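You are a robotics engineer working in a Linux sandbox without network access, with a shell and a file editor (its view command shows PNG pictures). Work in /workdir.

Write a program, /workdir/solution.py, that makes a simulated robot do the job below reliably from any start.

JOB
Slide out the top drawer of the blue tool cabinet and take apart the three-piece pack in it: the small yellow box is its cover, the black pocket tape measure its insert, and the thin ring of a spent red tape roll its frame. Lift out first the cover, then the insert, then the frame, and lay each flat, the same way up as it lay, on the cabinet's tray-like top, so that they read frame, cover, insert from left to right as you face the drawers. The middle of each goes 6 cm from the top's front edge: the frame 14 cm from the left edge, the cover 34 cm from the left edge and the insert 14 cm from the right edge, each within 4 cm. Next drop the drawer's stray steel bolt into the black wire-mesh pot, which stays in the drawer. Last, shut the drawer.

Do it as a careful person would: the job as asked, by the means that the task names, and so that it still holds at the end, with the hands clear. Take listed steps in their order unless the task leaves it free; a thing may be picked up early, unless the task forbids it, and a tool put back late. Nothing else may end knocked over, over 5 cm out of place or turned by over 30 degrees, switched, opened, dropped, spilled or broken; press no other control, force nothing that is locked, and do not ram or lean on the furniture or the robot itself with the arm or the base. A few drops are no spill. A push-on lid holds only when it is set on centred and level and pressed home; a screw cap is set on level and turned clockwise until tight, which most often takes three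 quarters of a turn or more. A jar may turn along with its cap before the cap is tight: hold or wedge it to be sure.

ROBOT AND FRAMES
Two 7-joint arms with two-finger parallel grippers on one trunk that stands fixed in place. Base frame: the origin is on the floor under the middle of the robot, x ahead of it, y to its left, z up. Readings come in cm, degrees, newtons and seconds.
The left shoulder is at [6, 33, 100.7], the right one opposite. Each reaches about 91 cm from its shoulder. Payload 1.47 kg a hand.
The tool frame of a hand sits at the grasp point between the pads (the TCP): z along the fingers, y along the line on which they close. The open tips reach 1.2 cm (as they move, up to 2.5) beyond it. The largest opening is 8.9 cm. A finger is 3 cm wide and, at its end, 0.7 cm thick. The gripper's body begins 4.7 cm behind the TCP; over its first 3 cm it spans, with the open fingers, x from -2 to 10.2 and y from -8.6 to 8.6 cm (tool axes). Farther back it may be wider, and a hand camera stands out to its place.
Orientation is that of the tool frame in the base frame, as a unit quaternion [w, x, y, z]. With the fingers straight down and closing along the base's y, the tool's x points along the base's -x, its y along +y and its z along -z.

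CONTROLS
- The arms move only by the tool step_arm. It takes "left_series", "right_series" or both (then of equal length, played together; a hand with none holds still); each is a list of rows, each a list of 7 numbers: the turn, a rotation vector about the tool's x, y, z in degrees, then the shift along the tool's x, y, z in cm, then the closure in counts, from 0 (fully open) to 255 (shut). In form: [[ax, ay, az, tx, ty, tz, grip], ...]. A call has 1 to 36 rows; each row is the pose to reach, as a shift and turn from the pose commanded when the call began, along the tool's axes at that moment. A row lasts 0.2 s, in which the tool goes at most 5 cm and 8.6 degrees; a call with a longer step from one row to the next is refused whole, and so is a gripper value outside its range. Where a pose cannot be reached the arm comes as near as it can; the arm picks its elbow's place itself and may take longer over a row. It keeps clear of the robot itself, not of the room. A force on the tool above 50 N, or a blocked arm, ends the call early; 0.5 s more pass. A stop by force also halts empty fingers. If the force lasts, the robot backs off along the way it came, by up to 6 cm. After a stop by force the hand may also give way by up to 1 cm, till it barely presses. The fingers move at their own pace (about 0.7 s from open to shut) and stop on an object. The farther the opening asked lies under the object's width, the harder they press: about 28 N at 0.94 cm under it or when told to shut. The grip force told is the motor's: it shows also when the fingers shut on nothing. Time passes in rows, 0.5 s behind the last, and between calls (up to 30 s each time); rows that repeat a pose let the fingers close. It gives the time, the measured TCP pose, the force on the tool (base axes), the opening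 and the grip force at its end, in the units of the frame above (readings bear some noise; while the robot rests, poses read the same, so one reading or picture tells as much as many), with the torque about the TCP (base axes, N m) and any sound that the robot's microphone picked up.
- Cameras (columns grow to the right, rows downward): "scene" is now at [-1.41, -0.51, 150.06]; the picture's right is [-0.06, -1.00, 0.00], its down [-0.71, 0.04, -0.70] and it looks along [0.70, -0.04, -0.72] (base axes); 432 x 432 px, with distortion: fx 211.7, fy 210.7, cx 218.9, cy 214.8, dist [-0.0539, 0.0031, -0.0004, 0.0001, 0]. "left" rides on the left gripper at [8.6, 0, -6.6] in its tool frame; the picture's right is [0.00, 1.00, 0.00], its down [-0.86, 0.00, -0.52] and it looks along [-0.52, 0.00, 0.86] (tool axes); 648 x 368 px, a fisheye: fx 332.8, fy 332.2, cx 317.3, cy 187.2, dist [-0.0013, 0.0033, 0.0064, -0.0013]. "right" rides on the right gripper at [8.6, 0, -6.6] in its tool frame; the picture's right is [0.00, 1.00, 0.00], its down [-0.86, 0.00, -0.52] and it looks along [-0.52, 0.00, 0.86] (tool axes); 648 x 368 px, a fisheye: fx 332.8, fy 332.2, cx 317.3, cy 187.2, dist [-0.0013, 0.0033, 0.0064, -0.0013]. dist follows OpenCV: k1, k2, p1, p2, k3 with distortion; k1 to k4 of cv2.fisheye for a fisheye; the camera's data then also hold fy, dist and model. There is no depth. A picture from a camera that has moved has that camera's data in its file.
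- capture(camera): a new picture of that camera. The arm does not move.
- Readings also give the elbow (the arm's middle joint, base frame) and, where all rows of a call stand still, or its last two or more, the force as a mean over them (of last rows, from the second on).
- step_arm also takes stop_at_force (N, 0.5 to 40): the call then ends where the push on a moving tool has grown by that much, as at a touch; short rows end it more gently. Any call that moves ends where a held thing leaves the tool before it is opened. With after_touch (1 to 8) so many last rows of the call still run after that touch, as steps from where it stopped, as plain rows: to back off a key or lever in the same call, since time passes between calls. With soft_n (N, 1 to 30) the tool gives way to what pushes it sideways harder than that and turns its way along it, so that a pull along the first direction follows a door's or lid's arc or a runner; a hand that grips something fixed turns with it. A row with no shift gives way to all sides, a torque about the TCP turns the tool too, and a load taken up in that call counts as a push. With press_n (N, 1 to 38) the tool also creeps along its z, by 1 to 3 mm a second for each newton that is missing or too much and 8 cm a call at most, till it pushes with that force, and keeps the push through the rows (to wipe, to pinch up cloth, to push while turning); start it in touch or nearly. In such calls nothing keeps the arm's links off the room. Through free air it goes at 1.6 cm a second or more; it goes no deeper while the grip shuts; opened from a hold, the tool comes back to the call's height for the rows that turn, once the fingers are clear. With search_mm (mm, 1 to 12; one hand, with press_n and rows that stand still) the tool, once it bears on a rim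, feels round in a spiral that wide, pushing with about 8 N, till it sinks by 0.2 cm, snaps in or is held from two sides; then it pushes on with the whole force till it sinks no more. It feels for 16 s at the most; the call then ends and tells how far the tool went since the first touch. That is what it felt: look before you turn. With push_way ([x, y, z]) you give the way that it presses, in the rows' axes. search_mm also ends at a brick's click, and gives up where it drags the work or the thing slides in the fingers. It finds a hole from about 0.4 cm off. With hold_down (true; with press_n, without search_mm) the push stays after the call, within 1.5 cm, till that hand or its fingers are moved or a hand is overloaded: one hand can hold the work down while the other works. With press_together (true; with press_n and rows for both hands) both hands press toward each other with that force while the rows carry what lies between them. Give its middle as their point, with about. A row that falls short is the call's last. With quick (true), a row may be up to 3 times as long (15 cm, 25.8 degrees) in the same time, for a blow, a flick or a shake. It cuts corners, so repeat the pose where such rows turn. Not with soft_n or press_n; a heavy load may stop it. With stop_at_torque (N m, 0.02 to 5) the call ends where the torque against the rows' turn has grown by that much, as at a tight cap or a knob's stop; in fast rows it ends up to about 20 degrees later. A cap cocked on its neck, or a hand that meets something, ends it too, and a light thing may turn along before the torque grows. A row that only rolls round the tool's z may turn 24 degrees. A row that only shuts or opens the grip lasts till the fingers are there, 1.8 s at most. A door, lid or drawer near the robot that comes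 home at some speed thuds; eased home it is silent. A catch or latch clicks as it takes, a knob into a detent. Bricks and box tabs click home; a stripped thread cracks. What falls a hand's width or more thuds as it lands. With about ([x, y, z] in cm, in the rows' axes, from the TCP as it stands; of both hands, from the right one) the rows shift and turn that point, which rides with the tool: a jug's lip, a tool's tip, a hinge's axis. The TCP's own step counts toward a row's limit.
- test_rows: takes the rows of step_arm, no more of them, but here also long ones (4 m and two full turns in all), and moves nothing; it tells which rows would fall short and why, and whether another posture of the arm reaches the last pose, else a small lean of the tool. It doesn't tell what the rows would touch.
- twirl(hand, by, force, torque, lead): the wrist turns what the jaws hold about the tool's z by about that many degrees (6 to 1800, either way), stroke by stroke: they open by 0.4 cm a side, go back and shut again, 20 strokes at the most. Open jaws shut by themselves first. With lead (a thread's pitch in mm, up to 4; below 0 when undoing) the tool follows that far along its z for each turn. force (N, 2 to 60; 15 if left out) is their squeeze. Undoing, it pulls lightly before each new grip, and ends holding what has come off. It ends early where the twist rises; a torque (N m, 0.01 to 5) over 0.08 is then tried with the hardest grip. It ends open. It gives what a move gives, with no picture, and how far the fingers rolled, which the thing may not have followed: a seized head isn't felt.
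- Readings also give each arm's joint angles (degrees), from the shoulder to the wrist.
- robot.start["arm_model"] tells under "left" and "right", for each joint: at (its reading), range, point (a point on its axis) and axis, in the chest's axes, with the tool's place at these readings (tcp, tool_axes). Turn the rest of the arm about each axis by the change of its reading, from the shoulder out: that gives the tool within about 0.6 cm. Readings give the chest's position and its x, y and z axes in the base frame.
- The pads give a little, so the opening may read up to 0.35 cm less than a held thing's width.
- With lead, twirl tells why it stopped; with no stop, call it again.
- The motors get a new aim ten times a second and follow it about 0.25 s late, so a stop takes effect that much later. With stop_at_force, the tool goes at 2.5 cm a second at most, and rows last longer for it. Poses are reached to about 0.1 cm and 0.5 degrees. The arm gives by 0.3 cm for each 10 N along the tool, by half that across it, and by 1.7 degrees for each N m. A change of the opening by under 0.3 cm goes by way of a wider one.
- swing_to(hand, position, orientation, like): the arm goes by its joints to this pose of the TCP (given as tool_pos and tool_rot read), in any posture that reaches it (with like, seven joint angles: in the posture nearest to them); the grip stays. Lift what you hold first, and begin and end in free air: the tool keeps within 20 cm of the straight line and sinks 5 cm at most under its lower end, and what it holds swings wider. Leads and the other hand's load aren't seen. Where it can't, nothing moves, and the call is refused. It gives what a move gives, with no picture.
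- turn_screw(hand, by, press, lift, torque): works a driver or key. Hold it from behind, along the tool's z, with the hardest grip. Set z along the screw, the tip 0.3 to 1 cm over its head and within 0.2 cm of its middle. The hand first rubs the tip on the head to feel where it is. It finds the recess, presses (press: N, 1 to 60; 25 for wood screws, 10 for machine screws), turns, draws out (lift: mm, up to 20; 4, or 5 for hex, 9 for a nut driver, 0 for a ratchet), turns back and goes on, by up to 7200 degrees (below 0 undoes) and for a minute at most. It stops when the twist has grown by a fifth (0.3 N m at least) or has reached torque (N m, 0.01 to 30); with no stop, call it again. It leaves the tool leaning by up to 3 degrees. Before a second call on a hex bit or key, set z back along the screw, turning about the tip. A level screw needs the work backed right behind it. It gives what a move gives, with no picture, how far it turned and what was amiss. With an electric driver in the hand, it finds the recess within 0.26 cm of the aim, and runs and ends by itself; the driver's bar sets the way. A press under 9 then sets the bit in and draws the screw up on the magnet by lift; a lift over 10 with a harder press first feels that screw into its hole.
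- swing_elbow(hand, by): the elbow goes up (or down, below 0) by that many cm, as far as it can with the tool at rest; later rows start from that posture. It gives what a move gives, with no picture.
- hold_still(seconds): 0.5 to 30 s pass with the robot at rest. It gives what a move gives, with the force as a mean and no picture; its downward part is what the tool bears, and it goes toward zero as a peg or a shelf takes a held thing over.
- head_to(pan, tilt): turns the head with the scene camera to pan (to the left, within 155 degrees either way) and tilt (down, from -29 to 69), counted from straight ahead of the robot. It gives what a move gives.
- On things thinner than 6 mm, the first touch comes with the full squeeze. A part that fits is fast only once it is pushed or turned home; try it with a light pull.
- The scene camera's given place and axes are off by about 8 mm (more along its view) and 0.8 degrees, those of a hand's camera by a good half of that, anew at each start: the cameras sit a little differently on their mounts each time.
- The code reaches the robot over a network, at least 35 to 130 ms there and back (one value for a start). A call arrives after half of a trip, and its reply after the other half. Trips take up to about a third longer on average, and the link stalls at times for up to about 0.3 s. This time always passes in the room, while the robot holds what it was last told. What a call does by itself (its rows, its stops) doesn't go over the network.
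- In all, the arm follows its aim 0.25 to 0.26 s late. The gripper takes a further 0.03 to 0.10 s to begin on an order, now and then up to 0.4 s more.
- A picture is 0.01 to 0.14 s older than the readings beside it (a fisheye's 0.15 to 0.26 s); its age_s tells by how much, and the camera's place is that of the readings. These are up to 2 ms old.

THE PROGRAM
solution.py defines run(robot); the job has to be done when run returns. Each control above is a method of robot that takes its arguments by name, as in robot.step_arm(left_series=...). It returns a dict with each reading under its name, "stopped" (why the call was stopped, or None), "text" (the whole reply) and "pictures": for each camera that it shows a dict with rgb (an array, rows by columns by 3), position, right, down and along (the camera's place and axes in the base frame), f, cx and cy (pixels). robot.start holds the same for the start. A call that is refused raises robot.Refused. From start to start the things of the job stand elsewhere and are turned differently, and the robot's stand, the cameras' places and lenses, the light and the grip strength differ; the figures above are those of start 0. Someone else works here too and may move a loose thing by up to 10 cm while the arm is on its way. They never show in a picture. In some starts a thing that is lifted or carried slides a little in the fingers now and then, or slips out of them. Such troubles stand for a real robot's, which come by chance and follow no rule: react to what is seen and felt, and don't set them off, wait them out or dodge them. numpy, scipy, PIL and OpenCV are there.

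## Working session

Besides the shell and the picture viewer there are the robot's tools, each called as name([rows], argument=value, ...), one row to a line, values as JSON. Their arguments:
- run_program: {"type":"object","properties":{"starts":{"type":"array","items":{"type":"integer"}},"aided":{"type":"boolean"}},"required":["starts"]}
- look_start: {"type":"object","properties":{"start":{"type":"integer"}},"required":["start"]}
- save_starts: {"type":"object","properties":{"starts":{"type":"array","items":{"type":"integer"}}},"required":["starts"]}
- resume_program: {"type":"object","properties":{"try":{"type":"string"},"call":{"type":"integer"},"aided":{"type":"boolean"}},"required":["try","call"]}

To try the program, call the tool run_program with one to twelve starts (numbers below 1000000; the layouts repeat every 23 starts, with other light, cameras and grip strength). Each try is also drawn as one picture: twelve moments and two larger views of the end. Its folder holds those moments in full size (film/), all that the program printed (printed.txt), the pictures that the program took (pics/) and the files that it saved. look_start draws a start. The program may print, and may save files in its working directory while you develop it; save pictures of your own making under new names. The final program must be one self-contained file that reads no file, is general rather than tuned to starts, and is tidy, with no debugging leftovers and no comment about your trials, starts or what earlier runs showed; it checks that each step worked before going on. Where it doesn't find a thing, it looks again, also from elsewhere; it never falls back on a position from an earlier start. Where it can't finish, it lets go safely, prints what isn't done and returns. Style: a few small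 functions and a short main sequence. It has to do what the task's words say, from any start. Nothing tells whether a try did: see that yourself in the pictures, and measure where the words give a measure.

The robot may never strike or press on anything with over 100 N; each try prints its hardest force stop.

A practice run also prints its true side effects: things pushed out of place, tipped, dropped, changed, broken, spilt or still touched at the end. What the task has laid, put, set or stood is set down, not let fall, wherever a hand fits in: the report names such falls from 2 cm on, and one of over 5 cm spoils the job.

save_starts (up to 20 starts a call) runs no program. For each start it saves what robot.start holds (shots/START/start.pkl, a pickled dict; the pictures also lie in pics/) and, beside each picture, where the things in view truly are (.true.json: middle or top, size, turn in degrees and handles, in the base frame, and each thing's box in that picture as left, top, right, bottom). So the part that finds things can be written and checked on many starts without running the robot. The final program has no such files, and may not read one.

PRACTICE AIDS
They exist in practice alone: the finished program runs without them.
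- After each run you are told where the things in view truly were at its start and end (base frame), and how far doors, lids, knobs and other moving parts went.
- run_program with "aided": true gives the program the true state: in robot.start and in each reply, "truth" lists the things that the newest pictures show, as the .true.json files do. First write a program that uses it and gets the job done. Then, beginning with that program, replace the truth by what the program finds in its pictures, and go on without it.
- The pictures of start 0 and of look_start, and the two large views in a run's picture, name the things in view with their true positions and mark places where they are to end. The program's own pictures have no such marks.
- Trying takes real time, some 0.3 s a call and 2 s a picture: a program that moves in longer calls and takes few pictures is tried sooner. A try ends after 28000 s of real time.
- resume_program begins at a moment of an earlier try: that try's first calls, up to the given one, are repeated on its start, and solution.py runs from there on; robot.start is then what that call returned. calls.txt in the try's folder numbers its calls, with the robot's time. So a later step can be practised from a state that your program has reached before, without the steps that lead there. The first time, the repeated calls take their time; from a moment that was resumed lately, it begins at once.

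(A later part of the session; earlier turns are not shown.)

```bash
cd /workdir; ls; wc -l src/*.py; cat dev/mk.sh; cat src/a_head.py
```

```text
__pycache__
dev
pics
runs
shots
solution.py
src
src_017
start0
  150 src/a_head.py
  120 src/b_see.py
  196 src/c_arm.py
  137 src/d_plan.py
  288 src/e_job.py
  891 total
#!/bin/sh
cd /workdir/src; cat a_head.py b_see.py c_arm.py d_plan.py e_job.py > ../solution.py
[ "$1" = final ] || cat ../dev/harness.py >> ../solution.py
python -m py_compile ../solution.py
"""Unpack the tool cabinet's top drawer: lay out the pack, drop the bolt in the pot, shut the drawer.

Lengths are in cm, angles in degrees. The work is done in the cabinet's frame: its origin is on the
floor under the middle of the top's front edge, x points into the cabinet, y to the left and z up.
A place is [x, y, z of the foot, yaw]. A hand pose is [x, y, z, yaw, pitch, roll]: at zero angles
the fingers point down and close along y, with the camera on the far side.
"""
from collections import namedtuple
from dataclasses import dataclass, replace
from itertools import product

import cv2
import numpy as np
from scipy.ndimage import map_coordinates
from scipy.spatial.transform import Rotation

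# The cabinet: its top with the raised rim, and the top drawer.
TOP_DEPTH, TOP_WIDTH, RIM_WIDTH = 46.0, 68.0, 1.2
TRAY_Z, RIM_Z, RAIL_Z = 96.0, 97.0, 93.1
FLOOR_Z, WALL_Z, PANEL_Z, HANDLE_Z = 81.9, 90.3, 93.0, 91.6
DRAWER_WIDTH, DRAWER_TRAVEL, PANEL_THICKNESS, HANDLE_DEPTH = 60.0, 37.5, 2.0, 3.3
PACK_Z = FLOOR_Z + 2.6  # the cover rests at this height, on the insert

# The middle of each piece goes this far from the front edge, and to this y.
FROM_FRONT = 6.0
GOAL_Y = {"cover": TOP_WIDTH / 2 - 34, "insert": 14 - TOP_WIDTH / 2, "frame": TOP_WIDTH / 2 - 14}

# How each thing is held: the opening on the way down, the width in the grip, the fingertips' height
# over its foot, and how far along it the pads may be from its middle.
Grip = namedtuple("Grip", "opening width tips slack")
GRIPS = {"cover": Grip(8.8, 6.0, 0.6, 2.0), "insert": Grip(5.22, 4.6, 1.25, 0.0),
         "frame": Grip(3.5, 0.7, 0.5, 0.0), "bolt": Grip(3.0, 1.1, 0.1, 1.4)}

# The robot.
WIDE_OPEN = 8.89
SAFE_Z = 103.5  # at this height a hand and its load clear the cabinet and all on it
WRIST_REACH = 62.5
DRAWER_SPOT = (0, -12)  # the arm nearer to this spot works the drawer and takes the bolt
TOP_VIEW = (-22, 0, 120, 0, 50, 0)  # a hand pose that shows the front of the top
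LENS = np.array([8.66, 0, -6.68])
LENS_AXES = np.array([[0, 1, 0], [-0.8557, 0, -0.5175], [-0.5175, 0, 0.8557]])
FINGER_EDGES = [  # the outline of an open finger as its hand's camera sees it, in tool axes
    ((-1.5, 4.47, -1.2), (-1.5, 4.47, 0.9)), ((-1.3, 4.43, 1.1), (1.2, 4.43, 1.1)),
    ((1.5, 4.64, 1.09), (1.5, 5.09, 1.09)), ((1.5, 5.17, 1.1), (1.5, 5.17, -0.4)),
    ((1.5, 5.28, -0.7), (1.5, 5.28, -2.4))]


class Setback(Exception):
    """A step did not work."""


# ---------------------------------------------------------------- shapes

def spin(yaw):
    return Rotation.from_euler("z", yaw, degrees=True).as_matrix()


def attitude(pose):
    return Rotation.from_euler("ZYX", [pose[3], -pose[4], pose[5] + 180], degrees=True).as_matrix()


def wrap(angle, period=360):
    return (angle + period / 2) % period - period / 2


def around(place, reach):
    """The x and y ranges of a square area."""
    return [(middle - reach, middle + reach) for middle in place[:2]]


def outline_distance(x, y, yaw, length, width, corner, offset=0.0):
    """Signed distance from a turned rectangle with rounded corners, negative inside."""
    cos, sin = np.cos(np.radians(yaw)), np.sin(np.radians(yaw))
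    a = np.abs(cos * x + sin * y - offset) - length / 2 + corner
    b = np.abs(cos * y - sin * x) - width / 2 + corner
    return np.hypot(np.maximum(a, 0), np.maximum(b, 0)) + np.minimum(np.maximum(a, b), 0) - corner


@dataclass(frozen=True)
class Mark:
    """A level outline on a thing, within which a tint is stronger than around it."""
    tint: str
    height: float
    outline: tuple  # length, width, corner radius and, optionally, offset along the length
    weight: float = 1.0
    edge: float = 0.5  # the width of the strips compared on either side
    line: float = 0.0  # if set, the mark is only a line of this width along the outline


@dataclass
class Thing:
    """An upright prism, and how it is recognised."""
    size: tuple  # length, width, height
    corner: float = 0.0
    marks: tuple = ()
    least_score: float = 0.0
    yaws: range = range(1)
    supports: tuple = (FLOOR_Z,)  # the heights at which it may lie
    place: np.ndarray = None

    def distance(self, points):
        x, y, z = (points - self.place[:3]).T
        aside = outline_distance(x, y, self.place[3], *self.size[:2], self.corner)
        above = np.maximum(z - self.size[2], -z)
        outside = np.hypot(np.maximum(aside, 0), np.maximum(above, 0))
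        return outside + np.minimum(np.maximum(aside, above), 0)

    def corners(self, margin=0.0):
        """Points round the foot and the top, this far outside the thing."""
        angles = np.radians(np.arange(15, 360, 30))
        outward = np.c_[np.cos(angles), np.sin(angles)]
        ring = np.sign(outward) * (np.divide(self.size[:2], 2) - self.corner) + outward * (self.corner + margin)
        return self.place[:3] + np.array([[*xy, z] for xy in ring for z in (0, self.size[2])]) @ spin(self.place[3]).T


def block(xs, ys, zs):
    return Thing((np.ptp(xs), np.ptp(ys), np.ptp(zs)), place=np.array([np.mean(xs), np.mean(ys), min(zs), 0]))


def catalogue():
    """The loose things, in the order in which they are looked for."""
    box, ring, hoop = (8.5, 6, 0.4), (8.05, 8.05, 4.02), (7.8, 7.8, 3.9)
    cover = Mark("yellow", 2.8, box), Mark("yellow", 0.2, box, 0.5)
    insert = Mark("red", 2.6, (1.7, 1.7, 0.85, 1.05), 0.5), Mark("olive", 2.1, (5.8, 4.6, 1.0), 0.5)
    frame = Mark("red", 2, ring, line=0.5), Mark("red", 0.2, ring, 0.5, line=0.5)
    marker = Mark("white", 1, (7.5, 1.9, 0.2), edge=1),
    pot = Mark("wiry", 9.7, hoop, line=0.3), Mark("wiry", 0.3, hoop, line=0.3)
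    bolt = Mark("shiny", 0.8, (5.1, 1.1, 0.2, -0.35), 0.8, 0.6), Mark("shiny", 1.4, (1, 1.7, 0.4, 2.55), 0.25, 0.6)
    return {
        "cover": Thing((8.5, 6, 3), 0.4, cover, 0.5, range(0, 180, 10), (FLOOR_Z, PACK_Z, TRAY_Z)),
        "insert": Thing((5.8, 4.6, 2.6), 1.0, insert, 0.38, range(0, 360, 10), (FLOOR_Z, TRAY_Z)),
        "frame": Thing((8.5, 8.5, 2), 4.25, frame, 0.3, supports=(FLOOR_Z, TRAY_Z)),
        "marker": Thing((17.5, 2, 1.9), 0.5, marker, 0.5, range(0, 180, 10)),
        "pot": Thing((8, 8, 9.8), 4.0, pot, 0.4),
        "bolt": Thing((5.8, 2, 1.7), 0.3, bolt, 0.53, range(0, 360, 10)),
    }


def cabinet_top():
    """The dark mat within the blue rim."""
    mat = (TOP_DEPTH - 2 * RIM_WIDTH, TOP_WIDTH - 2 * RIM_WIDTH, 0)
    marks = Mark("blue", 0.5, mat, -1, edge=1.5), Mark("dark", 0.5, mat, 0.5, edge=3)
    return Thing((TOP_DEPTH, TOP_WIDTH, 1), 0, marks, 0.2, range(-72, 73, 3))


def glint():
    """Any part of the bolt, whether it lies, leans or stands."""
    return Thing((1.2, 1.2, 1), 0.6, (Mark("shiny", 1, (1.2, 1.2, 0.6), edge=1.2),), 0.58)
```

```bash
cd /workdir; cat src/b_see.py src/c_arm.py
```

```text
# ---------------------------------------------------------------- seeing

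def project(lens, position, axes, points):
    """The pixels at which a camera sees the points."""
    x, y, z = np.moveaxis((points - position) @ axes.T, -1, 0)
    radius, k = np.hypot(x, y) + 1e-9, lens["dist"]
    if lens["model"] == "fisheye":
        angle = np.minimum(np.arctan2(radius, z), 1.5)
        bent = angle * np.polyval([k[3], k[2], k[1], k[0], 1], angle ** 2)
    else:
        slope = np.minimum(radius / np.maximum(z, 1e-3), 2.5)
        bent = slope * np.polyval([k[4], k[1], k[0], 1], slope ** 2)
    return np.stack([lens["f"] * x * bent / radius + lens["cx"], lens["fy"] * y * bent / radius + lens["cy"]], -1)


def lens_error(picture):
    """How far a hand camera is off its given place, in its own axes, judged by the open fingertips."""
    light = np.log(cv2.GaussianBlur(picture["rgb"].max(2).astype(np.float32), (0, 0), 0.8) + 10)
    edges = [np.linspace(a, b, max(5, int(4 * np.linalg.norm(np.subtract(a, b))) + 2)) for a, b in FINGER_EDGES]
    points, onward = np.vstack([e[1:-1] for e in edges]), np.vstack([e[2:] for e in edges])

    def contrast(shifts, side):
        here, there = (project(picture, LENS, LENS_AXES, p * [1, side, 1]) for p in (points, onward))
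        across = 1.5 * side * (there - here)[:, ::-1] * [1, -1] / np.linalg.norm(there - here, axis=1)[:, None]
        pixels = project(picture, LENS + shifts[:, None], LENS_AXES, points * [1, side, 1])
        outer, inner = (map_coordinates(light, (pixels + d).T[::-1], order=1, mode="nearest") for d in (across, -across))
        return np.tanh((outer - inner) / 0.4).mean(0)

    best = np.zeros(3)
    for span, count in ((1.3, 19), (0.2, 9), (0.05, 7)):
        shifts = best + np.array(list(product(np.linspace(-span, span, count), repeat=3)))
        best = shifts[np.argmax(contrast(shifts, 1) + contrast(shifts, -1))]
    return LENS_AXES @ best


def tints(rgb):
    """For each tint that marks something, how strongly every pixel shows it, from 0 to 1."""
    r, g, b = cv2.split(cv2.GaussianBlur(rgb.astype(np.float32), (0, 0), 0.6))
    light = np.log((r + g + b) / 3 + 8)
    surround = np.log(cv2.medianBlur(rgb.mean(2).astype(np.uint8), 51).astype(np.float32) + 8)
    typical = np.median(light)
    strengths = {
        "yellow": ((np.minimum(r, g) - b) / (g + 20) - 0.12) / 0.2,
        "red": ((r - np.maximum(g, b)) / (r + 15) - 0.14) / 0.14,
        "olive": ((g - (r + b) / 2) / (g + 10) + 0.1) / 0.25,
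        "blue": ((b - r) / (b + 10) - 0.05) / 0.25 - np.maximum(g - b, 0) / 5,
        "dark": (90 - np.max([r, g, b], 0)) / 40,
        "white": (np.log(np.min([r, g, b], 0) + 8) - typical - 0.4) / 0.4,
        "shiny": (light - surround - 0.05) / 0.4,
        "wiry": cv2.morphologyEx(light, cv2.MORPH_TOPHAT, np.ones((9, 9))) / 0.2,
    }
    return {name: np.clip(strength, 0, 1) for name, strength in strengths.items()}


class View:
    """A picture, with its camera's place in the cabinet's frame."""

    def __init__(self, picture, origin, heading, error=(0, 0, 0)):
        axes = np.array([picture["right"], picture["down"], picture["along"]])
        self.lens, self.tints = picture, tints(picture["rgb"])
        self.position = (picture["position"] + np.dot(error, axes) - origin) @ spin(heading)
        self.axes = axes @ spin(heading)
        self.hidden = np.zeros(picture["rgb"].shape[:2], np.uint8)

    def pixels(self, points):
        return project(self.lens, self.position, self.axes, points).astype(np.float32)

    def hide(self, points):
        """Disregard the part of the picture that these points span."""
        cv2.fillConvexPoly(self.hidden, cv2.convexHull(self.pixels(points).astype(np.int32)), 1)

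    def from_above(self, tint, xs, ys, z):
        """A tint resampled on a level plane, with its usual value wherever it cannot be seen."""
        image = np.where(self.hidden, np.float32("nan"), self.tints[tint])
        pixels = self.pixels(np.stack(np.meshgrid(xs, ys, [z], indexing="ij"), -1)[:, :, 0])
        plan = cv2.remap(image, pixels, None, cv2.INTER_LINEAR, borderValue=np.nan)
        if z < RAIL_Z:  # the cabinet's top covers the back of the drawer
            x, _, height = self.position
            plan[xs > min(x - x * (height - z) / max(height - edge, 0.01) for edge in (RAIL_Z, RIM_Z)) - 0.5] = np.nan
        return np.nan_to_num(plan, nan=np.median(self.tints[tint]))


def stencil(mark, yaw, grid):
    """Weights that give the mean just inside a mark less the mean just outside it."""
    distance = outline_distance(grid[:, None], grid, yaw, *mark.outline)
    if mark.line:
        distance = np.abs(distance) - mark.line / 2
    inner, outer = (np.clip((mark.edge / 2 - np.abs(distance - middle)) / (grid[1] - grid[0]) + 0.5, 0, 1)
                    for middle in (-mark.edge / 2, mark.edge / 2))
    return (mark.weight * (inner / inner.sum() - outer / outer.sum())).astype(np.float32)


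def best_fit(view, thing, area, z, yaws, step):
    """The score and place of the best match for a thing whose middle lies within the area."""
    margin = int((np.hypot(*thing.marks[0].outline[:2]).clip(thing.size[1] + 3) / 2 + thing.marks[0].edge) / step)
    xs, ys = (low + step * np.arange(-margin, int((high - low) / step) + margin + 1) for low, high in area)
    plans = [view.from_above(mark.tint, xs, ys, z + mark.height) for mark in thing.marks]
    grid = step * np.arange(-margin, margin + 1)
    fits = []
    for yaw in yaws:
        scores = sum(cv2.matchTemplate(plan, stencil(mark, yaw, grid), cv2.TM_CCORR)
                     for plan, mark in zip(plans, thing.marks))
        i, j = np.unravel_index(scores.argmax(), scores.shape)
        fits.append((scores[i, j], np.array([xs[i + margin], ys[j + margin], z, yaw])))
    return max(fits, key=lambda fit: fit[0])


def locate(view, thing, levels, step=0.15):
    """The thing's place on one of the levels, each an area and a height; None if it is not seen."""
    fits = []
    for area, z in levels:
        score, (x, y, _, yaw) = best_fit(view, thing, area, z, thing.yaws, step)
        if score > 0.6 * thing.least_score:
            yaws = yaw + thing.yaws.step * np.linspace(-0.7, 0.7, 11) if len(thing.yaws) > 1 else [yaw]
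            fits.append(best_fit(view, thing, around((x, y), 4 * step), z, yaws, step / 3))
    score, place = max(fits, key=lambda fit: fit[0], default=(0, None))
    view.score = score
    return place if score > thing.least_score else None


# ---------------------------------------------------------------- moving

def tip_length(gap):
    """How far beyond the TCP the fingertips reach at this opening."""
    return np.sqrt(5.5 ** 2 - (gap / 2 - 0.9) ** 2) - 3


def hand_parts(gap):
    """The hand as boxes in tool axes, each a list of its x, y and z ranges."""
    pad, tip = gap / 2, tip_length(gap)
    finger = [[(-1.5, 1.5), (pad, pad + 0.7), (tip - 1.1, tip)], [(-1.5, 1.5), (pad, pad + 1.2), (tip - 4.5, tip - 1.1)],
              [(-1.2, 1.2), (pad, pad + 2.4), (tip - 5.6, tip - 4)], [(-1, 1), (2, 5.3 + 0.4 * gap), (-9, -3.7 - 0.3 * gap)]]
    return finger + [[x, (-y[1], -y[0]), z] for x, y, z in finger] + [
        [(-2.8, 2.8), (-5.3, 5.3), (-10, -4.7)], [(-3.7, 3.7), (-5, 5), (-20, -10)], [(-6, -3.5), (-2.5, 2.5), (-12.4, -8.6)],
        [(7.2, 10.6), (-1.4, 1.4), (-10.3, -6.6)], [(3.7, 7.2), (-1, 1), (-13, -9.5)], [(-10, 10), (-10, 10), (-24, -24)]]


def fill(parts):
    """Points throughout the boxes."""
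    return np.array([point for part in parts
                     for point in product(*(np.linspace(a, b, min(7, 2 + int((b - a) / 1.2))) for a, b in part))])


def carried(points, pose):
    return pose[:3] + points @ attitude(pose).T


def raised(pose, by=None):
    """The pose lifted by so much, or else to the safe height."""
    return pose + np.array([0, 0, max(0, SAFE_Z - pose[2]) if by is None else by, 0, 0, 0])


class Arm:
    """One arm and its hand, driven in the cabinet's frame."""

    def __init__(self, site, side):
        self.site, self.robot, self.side = site, site.robot, side
        self.sign = 1 if side == "right" else -1
        self.readings, self.opening, self.parked = site.robot.start, WIDE_OPEN, False
        self.way_out = None  # the pose through which the hand leaves a tight spot
        self.lens_error = lens_error(site.robot.start["pictures"][side])

    @property
    def shoulder(self):
        return self.site.local([6, -33 * self.sign, 100.7])

    @property
    def gap(self):
        return self.readings[self.side + "_finger_gap"]

    @property
    def pose(self):
        position = self.site.local(self.readings[self.side + "_tool_pos"])
        turn = spin(-self.site.heading) @ Rotation.from_quat(np.roll(self.readings[self.side + "_tool_rot"], -1)).as_matrix()
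        yaw, pitch, roll = Rotation.from_matrix(turn).as_euler("ZYX", degrees=True)
        return self.unwound([*position, yaw, -pitch, wrap(roll - 180)])

    def bearing(self, point):
        return np.degrees(np.arctan2(point[1] - self.shoulder[1], point[0] - self.shoulder[0]))

    def unwound(self, pose):
        """The pose with its yaw within half a turn of the arm's own direction, as the wrist joint needs it."""
        return np.array([*pose[:3], self.bearing(pose) + wrap(pose[3] - self.bearing(pose)), *pose[4:]], float)

    def within_reach(self, pose):
        """A quick estimate, from the wrist's distance to the shoulder and the turn of the last joint."""
        along = attitude(pose)[:, 2]
        flange = pose[:3] - 24.7 * along - self.shoulder
        aside = np.linalg.norm(np.cross(flange, along))
        return np.hypot(aside - 7.6, flange @ along) < WRIST_REACH and abs(pose[3] - self.bearing(pose)) < 140

    def rows(self, poses):
        here = self.pose
        back, closure = attitude(here).T, round(255 * (1 - self.opening / WIDE_OPEN))
        rows = [[*Rotation.from_matrix(back @ attitude(p)).as_rotvec(degrees=True), *back @ (p[:3] - here[:3]), closure]
                for p in poses]
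        return {self.side + "_series": np.array(rows).tolist()}

    def can_follow(self, path):
        """Whether the arm's own controller expects to get through these poses."""
        stops = [self.pose, *path]
        poses = [p for a, b in zip(stops, stops[1:]) for p in np.linspace(a, b, 4)[1:]]
        return "fall short" not in self.robot.test_rows(**self.rows(poses))["text"]

    def move(self, goal, pace=3.0, **limits):
        """Ease straight to the pose. With limits on the force, tell whether a touch ended the move."""
        goal, start = np.array(goal, float), self.pose
        count = int(max(np.linalg.norm(goal[:3] - start[:3]) / pace, np.abs(goal[3:] - start[3:]).sum() / 5)) + 2
        if count > 32:
            return self.move((start + goal) / 2, pace, **limits) or self.move(goal, pace, **limits)
        shares = (1 - np.cos(np.pi * np.minimum(np.arange(1, count + 3) / count, 1))) / 2
        self.readings = self.robot.step_arm(**self.rows(start + np.outer(shares, goal - start)), **limits)
        stopped, miss = self.readings["stopped"], np.abs(self.pose - goal)
        if stopped and "as much as was asked" in stopped:
            return True
        if stopped or miss[:3].max() > 1.2 or miss[3:].max() > 5:
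            raise Setback(f"the {self.side} hand did not get through: {stopped or 'out of reach'}")
        return False

    def shift(self, x=0.0, y=0.0, z=0.0, **options):
        return self.move(self.pose + [x, y, z, 0, 0, 0], **options)

    def grip(self, opening):
        """Ask the fingers for this opening, and tell the one that they reach."""
        self.opening = min(opening, WIDE_OPEN)
        self.readings = self.robot.step_arm(**self.rows([self.pose] * 4))
        return self.gap

    def rise(self):
        way_out, self.way_out = self.way_out, None
        if way_out is not None:
            self.move(way_out, pace=1)
        if self.pose[2] < SAFE_Z - 0.5:
            self.move(raised(self.pose), pace=2)

    def travel(self, goal):
        """Go up, across at a safe height, and down to the pose."""
        self.rise()
        self.move(raised(goal))
        if goal[2] < SAFE_Z:
            self.move(goal, pace=1.5)

    def swing(self, pose, like=None):
        """Go by the joints to the pose, by default with the elbow up and the wrist unwound."""
        bearing, turn = self.bearing(pose), spin(self.site.heading)
        like = like or [0, 10, 0, 100, 0, 70, self.sign * wrap(bearing - pose[3])]
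        self.readings = self.robot.swing_to(
            hand=self.side, position=(self.site.origin + turn @ pose[:3]).tolist(),
            orientation=np.roll(Rotation.from_matrix(turn @ attitude(pose)).as_quat(), 1).tolist(),
            like=np.add(like, [self.sign * (bearing + self.site.heading), 0, 0, 0, 0, 0, 0]).tolist())
        self.parked = False
        if self.readings["stopped"]:
            raise Setback(f"the {self.side} arm was stopped: {self.readings['stopped']}")

    def park(self):
        """Go up and aside, out of the other arm's and the head camera's way."""
        if not self.parked:
            self.rise()
            self.swing(np.array([*self.site.local([28, -44 * self.sign, 128]), -self.site.heading, 20, 0]))
            self.parked = True

    def view(self):
        """A new picture from the hand's camera, without the fingers."""
        picture = self.robot.capture(camera=self.side)["pictures"][self.side]
        view = View(picture, self.site.origin, self.site.heading, self.lens_error)
        for part in hand_parts(self.gap)[:8]:
            view.hide(carried(np.array(list(product(*np.add(part, [-0.15, 0.15])))), self.pose))
        return view


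class Site:
    """The robot, and what is known about the cabinet and the things."""

    def __init__(self, robot):
        self.robot, self.things = robot, catalogue()
        self.origin, self.heading, self.pulled_out = np.zeros(3), 0.0, 0.0
        self.arms = [Arm(self, "right"), Arm(self, "left")]

    def local(self, point):
        return (point - self.origin) @ spin(self.heading)

    def centre_on(self, top):
        """Move the frame to the middle of the front edge of the top, found at this place."""
        self.origin = self.origin + spin(self.heading) @ (top[:3] * [1, 1, 0] - spin(top[3]) @ [TOP_DEPTH / 2, 0, 0])
        self.heading += top[3]

    def arm_for(self, x, y):
        """The arm nearer to this spot, brought out once the other one is parked."""
        near, far = sorted(self.arms, key=lambda arm: np.hypot(*(arm.shoulder[:2] - [x, y])))
        far.park()
        if near.parked:
            near.swing(np.array(TOP_VIEW))
        return near

    @property
    def panel_x(self):
        """Where the inner face of the drawer's front is."""
        return PANEL_THICKNESS - self.pulled_out

    def levels(self, thing):
        """Where the thing's middle may be: areas of the drawer and of the top, each with a height."""
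        inset = thing.size[1] / 2 - 0.6
        drawer = ((self.panel_x + inset, 5), (inset - DRAWER_WIDTH / 2, DRAWER_WIDTH / 2 - inset))
        top = ((RIM_WIDTH, TOP_DEPTH / 2), (inset - TOP_WIDTH / 2, TOP_WIDTH / 2 - inset))
        insert = self.things["insert"].place
        areas = {FLOOR_Z: drawer, PACK_Z: drawer if insert is None else around(insert, 4), TRAY_Z: top}
        return [(areas[z], z) for z in thing.supports]

    def obstacles(self, *ignored):
        half, front = DRAWER_WIDTH / 2, -self.pulled_out - HANDLE_DEPTH
        fixed = [block((front, self.panel_x), (-35, 35), (0, PANEL_Z)), block((0, RIM_WIDTH), (-35, 35), (RAIL_Z, RIM_Z)),
                 block((0, TOP_DEPTH), (-35, 35), (RAIL_Z, TRAY_Z - 1)),
                 *(block((front, TOP_DEPTH), (side * half, side * 35), (0, WALL_Z)) for side in (1, -1))]
        return fixed + [thing for name, thing in self.things.items() if name not in ignored and thing.place is not None]
```

```bash
cd /workdir; cat src/d_plan.py
```

```text
# ---------------------------------------------------------------- planning

# How the pads sit on a thing: their yaw, its skew from square, and their offsets from the thing's middle.
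Hold = namedtuple("Hold", "yaw skew along across")


@dataclass
class Plan:
    """Poses for the hand, from above the thing down to it, and on to where it is let go."""
    cost: float
    opening: float
    path: list
    firm: bool = True  # whether the grip is good enough for carrying


def clearance(points, path, obstacles):
    """The least room that points riding on the hand have along the path, or a first value under zero."""
    room = np.inf
    for a, b in zip(path[::-1], path[-2::-1]):
        for pose in np.linspace(a, b, 4 + int(np.hypot(*(b - a)[:2]) / 4)):
            if pose[2] < SAFE_Z and room > 0:
                there = carried(points, pose)
                room = min(room, *(obstacle.distance(there).min() for obstacle in obstacles))
    return room


def choose(arm, plans, obstacles, load=()):
    """Of plans that come in rising order of cost, the best that is in reach and leaves room."""
    best, least, hands = None, np.inf, {}
    for plan in plans:
        if plan.cost >= least:
            break
        if all(map(arm.within_reach, plan.path)):
            if plan.opening not in hands:
                hands[plan.opening] = np.array([*fill(hand_parts(plan.opening)), *load])
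            room = clearance(hands[plan.opening], plan.path, obstacles)
            cost = plan.cost + 30 * max(0, 1.5 - room)
            if room > 0.2 and cost < least and arm.can_follow([raised(arm.pose), *plan.path]):
                best, least = plan, cost
    if best is None:
        raise Setback("the hand finds no clear way")
    return best


def holds(name, thing):
    """The ring is pinched by its wall, the others across their width, the small ones also askew or end to end."""
    if name == "frame":
        radius = (thing.size[1] - GRIPS[name].width) / 2 + 0.15
        return [Hold(yaw, 0, 0, side * radius) for yaw in range(-180, 180, 15) for side in (-1, 1)]
    skews = (0,) if name == "cover" else (*range(-45, 46, 15), 90)
    offsets = np.unique(GRIPS[name].slack * np.linspace(-1, 1, 5))
    return [Hold(wrap(thing.place[3] + half_turn + skew), skew, along, 0)
            for half_turn, skew, along in product((0, 180), skews, offsets)]


def pinch(arm, name, hold, pitch, roll=0):
    """The opening and the pose that close the pads on a hold, with the fingertips never too low."""
    thing, grip, (yaw, skew, along, across) = arm.site.things[name], GRIPS[name], hold
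    opening = min(grip.opening + 5 * abs(np.sin(np.radians(skew))), WIDE_OPEN)
    width = thing.size[0] if skew == 90 else grip.width
    turn = attitude([0, 0, 0, yaw, pitch, roll])
    tips = np.array([[x, side * (gap / 2 + 0.7), tip_length(gap)]
                     for gap in np.linspace(opening, width, 3) for x in (-1.5, 1.5) for side in (-1, 1)])
    low_side = 1.5 * np.sin(np.radians(pitch))
    x, y, _ = thing.place[:3] + spin(yaw) @ [along + low_side, across, 0] - turn @ [0, 0, tip_length(width)]
    return opening, arm.unwound([x, y, thing.place[2] + grip.tips - (tips @ turn[2]).min(), yaw, pitch, roll])


def pinch_plans(arm, name, extra_cost=0):
    """Ways to pinch a thing in the drawer. All but a square grip on the bolt only serve to shift it."""
    options = []
    for hold, pitch, roll in product(holds(name, arm.site.things[name]), range(-60, 61, 10), range(-16, 17, 8)):
        _, skew, along, _ = hold
        firm = name == "bolt" and abs(skew) <= 15 and abs(pitch) <= 10 and abs(along) < 1 and roll == 0
        cost = np.abs([skew, pitch, roll, along]) @ [0.4, 1, 3, 15] + 30 * (not firm) + 60 * bool(skew and roll)
        options.append((cost, firm, hold, pitch, roll))
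    for cost, firm, *details in sorted(options):
        opening, grasp = pinch(arm, name, *details)
        hover = grasp - [*(8 * attitude(grasp)[:, 2]), 0, 0, 0]
        yield Plan(extra_cost + cost, opening, [raised(hover), hover, grasp], firm)


def shift_plans(site, name, pinched):
    """Ways to bring a pinched thing to a more open spot in the drawer: along the floor, or else over the top."""
    thing, (above, hover, grasp) = site.things[name], pinched.path
    (xs, ys), _ = site.levels(thing)[0]
    spots = np.array(list(product(np.arange(*xs, 2), np.arange(*ys, 2), [FLOOR_Z])))
    room = np.min([other.distance(spots + [0, 0, z]) for other in site.obstacles(name) for z in (1, 12)], 0)
    shifts = spots[:, :2] - thing.place[:2]
    costs = np.linalg.norm(shifts, axis=1) - 4 * np.minimum(room, 10 + thing.size[1] / 2)
    for cost, high, i in sorted((cost + 15 * high, high, i) for i, cost in enumerate(costs) for high in (0, 1)):
        end = grasp + [*shifts[i], 0, 0, 0, 0]
        way = [hover, above, raised(end)] if high else [raised(grasp, 0.3), raised(end, 0.3)]
        yield Plan(cost, pinched.opening, [grasp, *way, end, raised(end)])


def goal_place(name, thing, yaw):
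    """Where a piece is laid: at its spot, but far enough in to lie clear of the rim."""
    overhang = -replace(thing, place=np.array([0, 0, 0, yaw])).corners()[:, 0].min()
    return np.array([max(FROM_FRONT, RIM_WIDTH + overhang + 1.7), GOAL_Y[name], TRAY_Z, yaw])


def piece_plans(arm, name):
    """Ways to lift a piece straight up and lay it down level; failing those, ways to pinch it."""
    piece = arm.site.things[name]
    in_drawer = piece.place[2] < RAIL_Z
    if not in_drawer or piece.corners()[:, 0].max() < -0.7:
        square = [hold for hold in holds(name, piece) if not hold.skew]
        options = [(np.abs([pitch, hold.yaw, end_yaw, hold.along]) @ [1, 0.1, 0.2, 10], hold, pitch, end_yaw)
                   for hold, pitch, end_yaw in product(square, range(0, 51, 5), range(-90, 91, 15))]
        for cost, hold, pitch, end_yaw in sorted(options):
            opening, grasp = pinch(arm, name, hold, pitch)
            turn = end_yaw - hold.yaw
            position = goal_place(name, piece, piece.place[3] + turn)[:3] + spin(turn) @ (grasp[:3] - piece.place[:3])
            release = arm.unwound([*position, end_yaw, pitch, 0])
            path = [raised(grasp), raised(grasp, 8), grasp, raised(grasp), raised(release), release]
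            yield Plan(cost, opening, path)
    if in_drawer:
        yield from pinch_plans(arm, name, extra_cost=120)


def drop_plans(arm, load):
    """Ways to hold the bolt, given as points in tool axes, low over the pot's mouth and in front of the top."""
    pot, options = arm.site.things["pot"], []
    for angles in product(range(-180, 180, 15), range(-45, 61, 15), range(-30, 31, 15)):
        points = load @ attitude([0, 0, 0, *angles]).T
        spread = points - points.mean(0)
        back = max(0, pot.place[0] + spread[:, 0].max() + 0.6)
        span = np.hypot(spread[:, 0] - back, spread[:, 1]).max()
        position = pot.place[:3] + [-back, 0, pot.size[2] - spread[:, 2].min()] - points.mean(0)
        cost = 20 * span + 15 * back + np.abs(np.subtract(angles, [arm.bearing(pot.place), 0, 0])) @ [0.05, 0.25, 0.5]
        options += [(cost + 4 * height, *position + [0, 0, height], *angles) for height in (1, 2, 4, 6.5)]
    for cost, *pose in sorted(options):
        pose = arm.unwound(pose)
        yield Plan(cost, GRIPS["bolt"].opening, [raised(pose), pose])
```

```bash
cd /workdir; cat src/e_job.py; cat dev/harness.py
```

```text
# ---------------------------------------------------------------- finding

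def survey(arm):
    """Take a picture, note where the things in it are, and return their names."""
    view, seen = arm.view(), set()
    for name, thing in arm.site.things.items():
        place = locate(view, thing, arm.site.levels(thing))
        if place is not None:
            thing.place = place
            seen.add(name)
        if thing.place is not None:
            view.hide(thing.corners(0.4))
    return seen


def close_views(thing):
    """Poses that look down at where the thing was last seen, from in front of the top."""
    if thing.place is None:
        return []
    x, y = thing.place[:2]
    return [[min(x, -6) - 4 - back, y, SAFE_Z + 2, 0, 28 + 2 * back + 2.3 * max(x, 0), 0] for back in (0, 5)]


def wide_views(arm):
    """Poses that between them show the whole drawer and the front of the top."""
    front, side = arm.site.panel_x, -arm.sign
    return [[front + 13, 0, 112, 0, 28, 0], [front + 4, 12 * side, 112, 0, 28, 0], [-14, 18 * side, 108, 0, 30, 0],
            [front + 10, -10 * side, 108, -30 * side, 35, 0], [-20, 8 * side, SAFE_Z, 0, 55, 0], TOP_VIEW]


def tour(arm, poses):
    """Go to each of the poses that is in reach, pausing at each."""
    for pose in map(arm.unwound, poses):
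        if arm.within_reach(pose) and arm.can_follow([raised(arm.pose), pose]):
            arm.travel(pose)
            yield


def find(arm, name):
    """Look from one pose after another until the thing is seen."""
    thing = arm.site.things[name]
    poses, thing.place = close_views(thing)[:1] + wide_views(arm), None
    if not any(name in survey(arm) for _ in tour(arm, poses)):
        raise Setback(f"the {name} is not to be seen")


def seen_near(arm, thing, place, within):
    """Look for one thing close to where it should be, and note it if it is there."""
    found = locate(arm.view(), thing, [(around(place, within), place[2])])
    if found is not None:
        thing.place = found
    return found is not None


def find_cabinet(site):
    """Find the top roughly with the head's camera, then closely with a hand's."""
    robot, top = site.robot, cabinet_top()
    site.origin, site.heading = np.zeros(3), 0.0
    for arm in site.arms:
        arm.park()
    for pan in (None, 0, -45, 45):
        if pan is not None:
            robot.head_to(pan=pan, tilt=40)
        view = View(robot.capture(camera="scene")["pictures"]["scene"], site.origin, site.heading)
        rough = locate(view, top, [(((20, 130), (-100, 100)), TRAY_Z)], 0.75)
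        if rough is not None:
            break
    else:
        raise Setback("the cabinet is not to be seen")
    site.centre_on(rough)
    area = around((TOP_DEPTH / 2, 0), 10)
    fine = locate(site.arm_for(*DRAWER_SPOT).view(), replace(top, yaws=range(-8, 9)), [(area, TRAY_Z)], 0.3)
    if fine is None:
        raise Setback("the cabinet's top is not where it seemed to be")
    site.centre_on(fine)


# ---------------------------------------------------------------- the drawer

def pull_handle(site):
    """Take the handle with the hand level, and draw the drawer out far enough to reach behind its front."""
    arm = site.arm_for(*DRAWER_SPOT)
    travel = max(20, -arm.shoulder[0] - 40)
    handle = np.array([-HANDLE_DEPTH - site.pulled_out, arm.shoulder[1] + 38 * arm.sign, HANDLE_Z,
                       90 * arm.sign, 0, -90 * arm.sign])
    arm.swing(handle + [-10, 0, 13, 0, 0, 0], like=[12, 10, 0, 130, -115, 72, 52])
    arm.opening = 5.8
    arm.move(handle - [6, 0, 0, 0, 0, 0], pace=1.5)
    try:
        if arm.move(handle, pace=0.5, stop_at_force=8) or not 1.5 < arm.grip(0) < 3.2:
            raise Setback("the hand missed the handle")
        try:
            arm.shift(x=site.pulled_out - travel, pace=1, soft_n=6)
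        finally:
            site.pulled_out = -HANDLE_DEPTH - arm.pose[0]
    finally:
        arm.grip(5.8)
        arm.shift(x=-4, pace=1.5)
        arm.shift(z=18)


def draw_out(site):
    """Hook the shut fingers behind the drawer's front, and draw it to its stop or to just short of the shoulder."""
    arm = site.arm_for(*DRAWER_SPOT)
    travel = min(DRAWER_TRAVEL + 1.5, -arm.shoulder[0] - HANDLE_DEPTH - 7.7)
    hook = np.array([site.panel_x + 3, arm.shoulder[1] + 34 * arm.sign, PANEL_Z + 1.3, 0, 0, 0])
    arm.swing(raised(hook, 12))
    arm.opening = 0
    arm.move(raised(hook, 3), pace=1.5)
    if arm.move(hook, pace=0.5, stop_at_force=6):
        raise Setback("the fingers met something behind the drawer's front")
    arm.move([PANEL_THICKNESS + 1.5 - travel, *hook[1:]], pace=0.6, stop_at_force=12)
    site.pulled_out = PANEL_THICKNESS + 1.5 - arm.pose[0]
    arm.shift(x=1, z=0.5)
    if site.pulled_out < min(travel, DRAWER_TRAVEL) - 2:
        raise Setback("the drawer sticks")


def shut_drawer(site):
    """Push the handle with the shut fingers until the drawer is home."""
    arm = site.arm_for(*DRAWER_SPOT)
    y, z, ahead = arm.shoulder[1] + 36 * arm.sign, HANDLE_Z + 1.6, np.array([1, 0, 0, 0, 0, 0])
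    start = np.array([-site.pulled_out - HANDLE_DEPTH - 3.5, y, z, 0, 0, 0])
    home = np.array([-HANDLE_DEPTH - 2.4, y, z, 0, 25, 0])
    arm.opening = 0
    arm.travel(raised(start, 4))
    if arm.move(start, pace=0.5, stop_at_force=6):
        raise Setback("the fingers met something in front of the drawer")
    if not arm.move(home - 2 * ahead, pace=1.2, stop_at_force=20):
        arm.move(home + 1.5 * ahead, pace=0.2, stop_at_force=10)
    site.pulled_out = max(0, home[0] - arm.pose[0])
    arm.shift(x=-3, pace=1)
    if site.pulled_out > 1:
        raise Setback("the drawer does not shut")


# ---------------------------------------------------------------- the pieces and the bolt

def feel_down(arm, grasp):
    """Go gently to the grasp pose, and tell whether the fingers got there."""
    arm.move(grasp, pace=0.25, stop_at_force=4)
    return np.linalg.norm(arm.pose[:3] - grasp[:3]) < 0.45


def check_grip(arm, name):
    if arm.gap < GRIPS[name].width - 0.5:
        raise Setback(f"the hand does not hold the {name}")


def close_in(arm, name, plans):
    """Bring the hand over a thing, check its place from there, and plan anew for that place."""
    site, thing = arm.site, arm.site.things[name]
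    ignored = (name, "frame") if name == "insert" else (name,)
    arm.travel(choose(arm, plans(arm, name), site.obstacles(*ignored)).path[1])
    if not seen_near(arm, thing, thing.place, 2):
        expected = thing.place
        find(arm, name)
        if np.linalg.norm(thing.place[:3] - expected[:3]) > 1.5:
            raise Setback(f"the {name} has been moved")
    return choose(arm, plans(arm, name), site.obstacles(*ignored))


def shift_clear(arm, name, pinched):
    """Bring a pinched thing to just over an open spot on the drawer's floor."""
    grasp, *way, _, _ = choose(arm, shift_plans(arm.site, name, pinched), arm.site.obstacles(name)).path
    arm.way_out = None
    for pose in way:
        if arm.move(pose, pace=0.6, stop_at_force=8):
            break
    arm.site.things[name].place[:2] += (arm.pose - grasp)[:2]


def take(arm, name, plans):
    """Grip a thing and lift it. Returns the plan that was followed."""
    plan = close_in(arm, name, plans)
    above, hover, grasp = plan.path[:3]
    if np.abs(arm.pose - hover).max() > 8:
        arm.travel(above)
    arm.opening = plan.opening
    arm.move(hover, pace=1.5)
    arm.way_out = hover
    if arm.move(grasp + (hover - grasp) * 0.35, pace=0.5, stop_at_force=4):
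        raise Setback(f"the hand met something on the way to the {name}")
    if not feel_down(arm, grasp):
        arm.grip((plan.opening + GRIPS[name].width) / 2)
        if not feel_down(arm, grasp):
            raise Setback(f"the fingers do not get down beside the {name}")
    arm.grip(0)
    check_grip(arm, name)
    if not plan.firm:
        shift_clear(arm, name, plan)
        raise Setback(f"the {name} had to be shifted into the open first")
    arm.rise()
    return plan


def is_laid(site, name):
    piece = site.things[name]
    return (piece.place[2] == TRAY_Z and np.hypot(*(piece.place[:2] - [FROM_FRONT, GOAL_Y[name]])) < 3
            and piece.corners()[:, 0].min() > RIM_WIDTH - 0.2)


def lay_out(site, name):
    """Unless a piece lies at its spot on the top, move it there, set it down by touch and look at it."""
    spot = [FROM_FRONT, GOAL_Y[name], TRAY_Z]
    arm = site.arm_for(*spot[:2])
    find(arm, name)
    if is_laid(site, name):
        return
    above, release = take(arm, name, piece_plans).path[-2:]
    arm.move(above, pace=2)
    check_grip(arm, name)
    arm.move(raised(release, -1), pace=0.25, stop_at_force=3)
    arm.grip(max(arm.gap + 2, GRIPS[name].opening))
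    arm.move(raised(release, 9), pace=1)
    arm.grip(WIDE_OPEN)
    if not (seen_near(arm, site.things[name], spot, 5) and is_laid(site, name)):
        raise Setback(f"the {name} does not lie at its spot")


def bolt_in_pot(arm):
    pot = arm.site.things["pot"]
    find(arm, "pot")
    return any(seen_near(arm, glint(), pot.place, 2.4) for _ in tour(arm, close_views(pot)))


def drop_bolt(site):
    """Take the bolt, let it fall into the pot, and see that it is there."""
    arm, bolt = site.arm_for(*DRAWER_SPOT), site.things["bolt"]
    if bolt.place is None and bolt_in_pot(arm):
        return
    find(arm, "pot")
    find(arm, "bolt")
    grasp = take(arm, "bolt", pinch_plans).path[-1]
    load = (replace(bolt, place=np.array([*bolt.place[:3], grasp[3]])).corners() - grasp[:3]) @ attitude(grasp)
    find(arm, "pot")
    bolt.place = None
    above, drop = choose(arm, drop_plans(arm, load), site.obstacles(), load).path
    arm.travel(above)
    arm.move(drop, pace=0.5, stop_at_force=4)
    check_grip(arm, "bolt")
    arm.grip(GRIPS["bolt"].opening)
    arm.rise()
    arm.opening = WIDE_OPEN
    if not bolt_in_pot(arm):
        raise Setback("the bolt is not in the pot")


# ---------------------------------------------------------------- the job

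def recover(site):
    """Get the hands free and up, setting down by touch what one still holds."""
    for arm in site.arms:
        if arm.opening == 0 and arm.gap > 0.3:
            if arm.way_out is None:
                arm.move([*arm.pose[:2], FLOOR_Z, *arm.pose[3:]], pace=0.4, stop_at_force=3)
            arm.grip(arm.gap + 1.5)
        arm.rise()
        arm.opening = WIDE_OPEN


def persist(site, step, *details):
    """Try a step until it works, eight times at most."""
    for tries_left in range(7, -1, -1):
        try:
            return step(site, *details)
        except (Setback, site.robot.Refused) as trouble:
            print("Setback:", trouble)
            if not tries_left:
                raise
        finally:
            recover(site)


def run(robot):
    site = Site(robot)
    steps = [("find the cabinet", find_cabinet), ("pull the handle", pull_handle), ("draw the drawer out", draw_out),
             *((f"lay out the {name}", lay_out, name) for name in ("cover", "insert", "frame")),
             ("drop the bolt into the pot", drop_bolt),
             *((f"check on the {name}", lay_out, name) for name in ("insert", "cover", "frame")),
             ("shut the drawer", shut_drawer)]
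    try:
        while steps:
            persist(site, *steps[0][1:])
            steps.pop(0)
        print("The job is done.")
    except (Setback, robot.Refused):
        print("Not done:", "; ".join(step[0] for step in steps))


# ===== dev harness
import pickle, time, builtins
np.set_printoptions(precision=2, suppress=True, linewidth=220)
_log=open('log.txt','w'); _G={'n':0,'calls':0}
def log(*a): builtins.print(*a,file=_log,flush=True)
def print(*a): log('PRINT',*a); builtins.print(*[str(x)[:150] for x in a])
_N={'cover':'washer box','frame':'spent tape roll','insert':'tape measure','marker':'marker pen','pot':'pen pot','bolt':'bolt'}
def _truth(site,r):
    out={}
    for t in r.get('truth') or []:
        for n,k in _N.items():
            if k in t['name'] and 'foot_top_z' in t: out[n]=np.array([*site.local(t['centre'])[:2],t['foot_top_z'][0],wrap(t['yaw']-site.heading),t['tilt']])
        if 'now' in t and t['name'].startswith('top'): out['D']=t['now']
        if t['name'].endswith('top'): out['top']=np.array([*(site.local(t['top'])-spin(t['yaw']+90-site.heading)@[23,0,0])[:2],t['yaw']+90-site.heading])
    return out
class Spy:
    def __init__(s,r): s._r=r; s.start=r.start; s.Refused=r.Refused
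    def __getattr__(s,n):
        f=getattr(s._r,n)
        def g(**k):
            _G['calls']+=1
            try: r=f(**k)
            except s.Refused as e: log('REFUSED',n,e); raise
            if n=='capture': _G['cap']=r
            elif n=='test_rows':
                if 'fall short' in r['text']: log('  short',r['text'][:200].replace('\n',' '))
            else:
                _G['t']=r.get('time_s')
                for k2 in r:
                    if 'sound' in k2 or 'heard' in k2:
                        if r[k2]: log('  SOUND',k2,r[k2])
            return r
        return g
def _wrap(name):
    f=getattr(Arm,name)
    def g(s,*a,**k):
        try: return f(s,*a,**k)
        finally:
            L=s.readings; h=s.side
            extra=(s.pose-np.array(a[0],float)) if name!='grip' else ''
            log(f"{_G['calls']} t{_G.get('t')} {name} {h}",np.array(a[0],float).round(1),'err',extra,'F',L[h+'_ft_force'],'gap',s.gap,'J',np.round(L[h+'_joint angles']).astype(int),k.get('stop_at_force',''),(L['stopped'] or '').replace('the force on the tool changed by as much as was asked; the commanded pose now lies on the row\'s line, as far along as the tool got','TOUCH')[:250])
    setattr(Arm,name,g)
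for _n in('move','grip','swing'): _wrap(_n)
_view=Arm.view
def _v(s):
    v=_view(s); tr=_truth(s.site,_G['cap']); _G['n']+=1; _G['tr']=tr
    pickle.dump(dict(pic=v.lens,origin=s.site.origin,heading=s.site.heading,err=s.lens_error,pose=s.pose,gap=s.gap,D=s.site.pulled_out,truth=tr,known={n:t.place for n,t in s.site.things.items()}),open(f"v{_G['n']:02d}.pkl",'wb'))
    log(_G['calls'],'VIEW',_G['n'],'D',round(s.site.pulled_out,2),' '.join(f'{k[:3]}{np.round(x,1).tolist()}'.replace(' ','') for k,x in tr.items()))
    return v
Arm.view=_v
_locate=locate
def locate(view,thing,levels,step=.15):
    p=_locate(view,thing,levels,step)
    n=[k for k,t in _G['site'].things.items() if t is thing] or ['top']; tr=_G.get('tr',{}).get(n[0])
    e=''
    if p is not None and tr is not None and n[0]!='top': e=p-tr[:4]; e[3]=wrap(e[3],180) if len(thing.yaws)>1 else 0
    if p is not None or view.score: log('   see',n[0],p,round(float(view.score),2),'err',e)
    return p
_choose=choose
def choose(arm,plans,obstacles,load=()):
    t=time.process_time(); p=_choose(arm,plans,obstacles,load)
    log('   plan cost',round(p.cost,1),'room',round(clearance(np.array([*fill(hand_parts(p.opening)),*load]),p.path,obstacles),2),'open',round(p.opening,1),p.path[-1],round(time.process_time()-t,1),'s'); return p
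_Site=Site
def Site(robot):
    _G['site']=s=_Site(robot); return s
_run=run
def run(robot): _run(Spy(robot))
```

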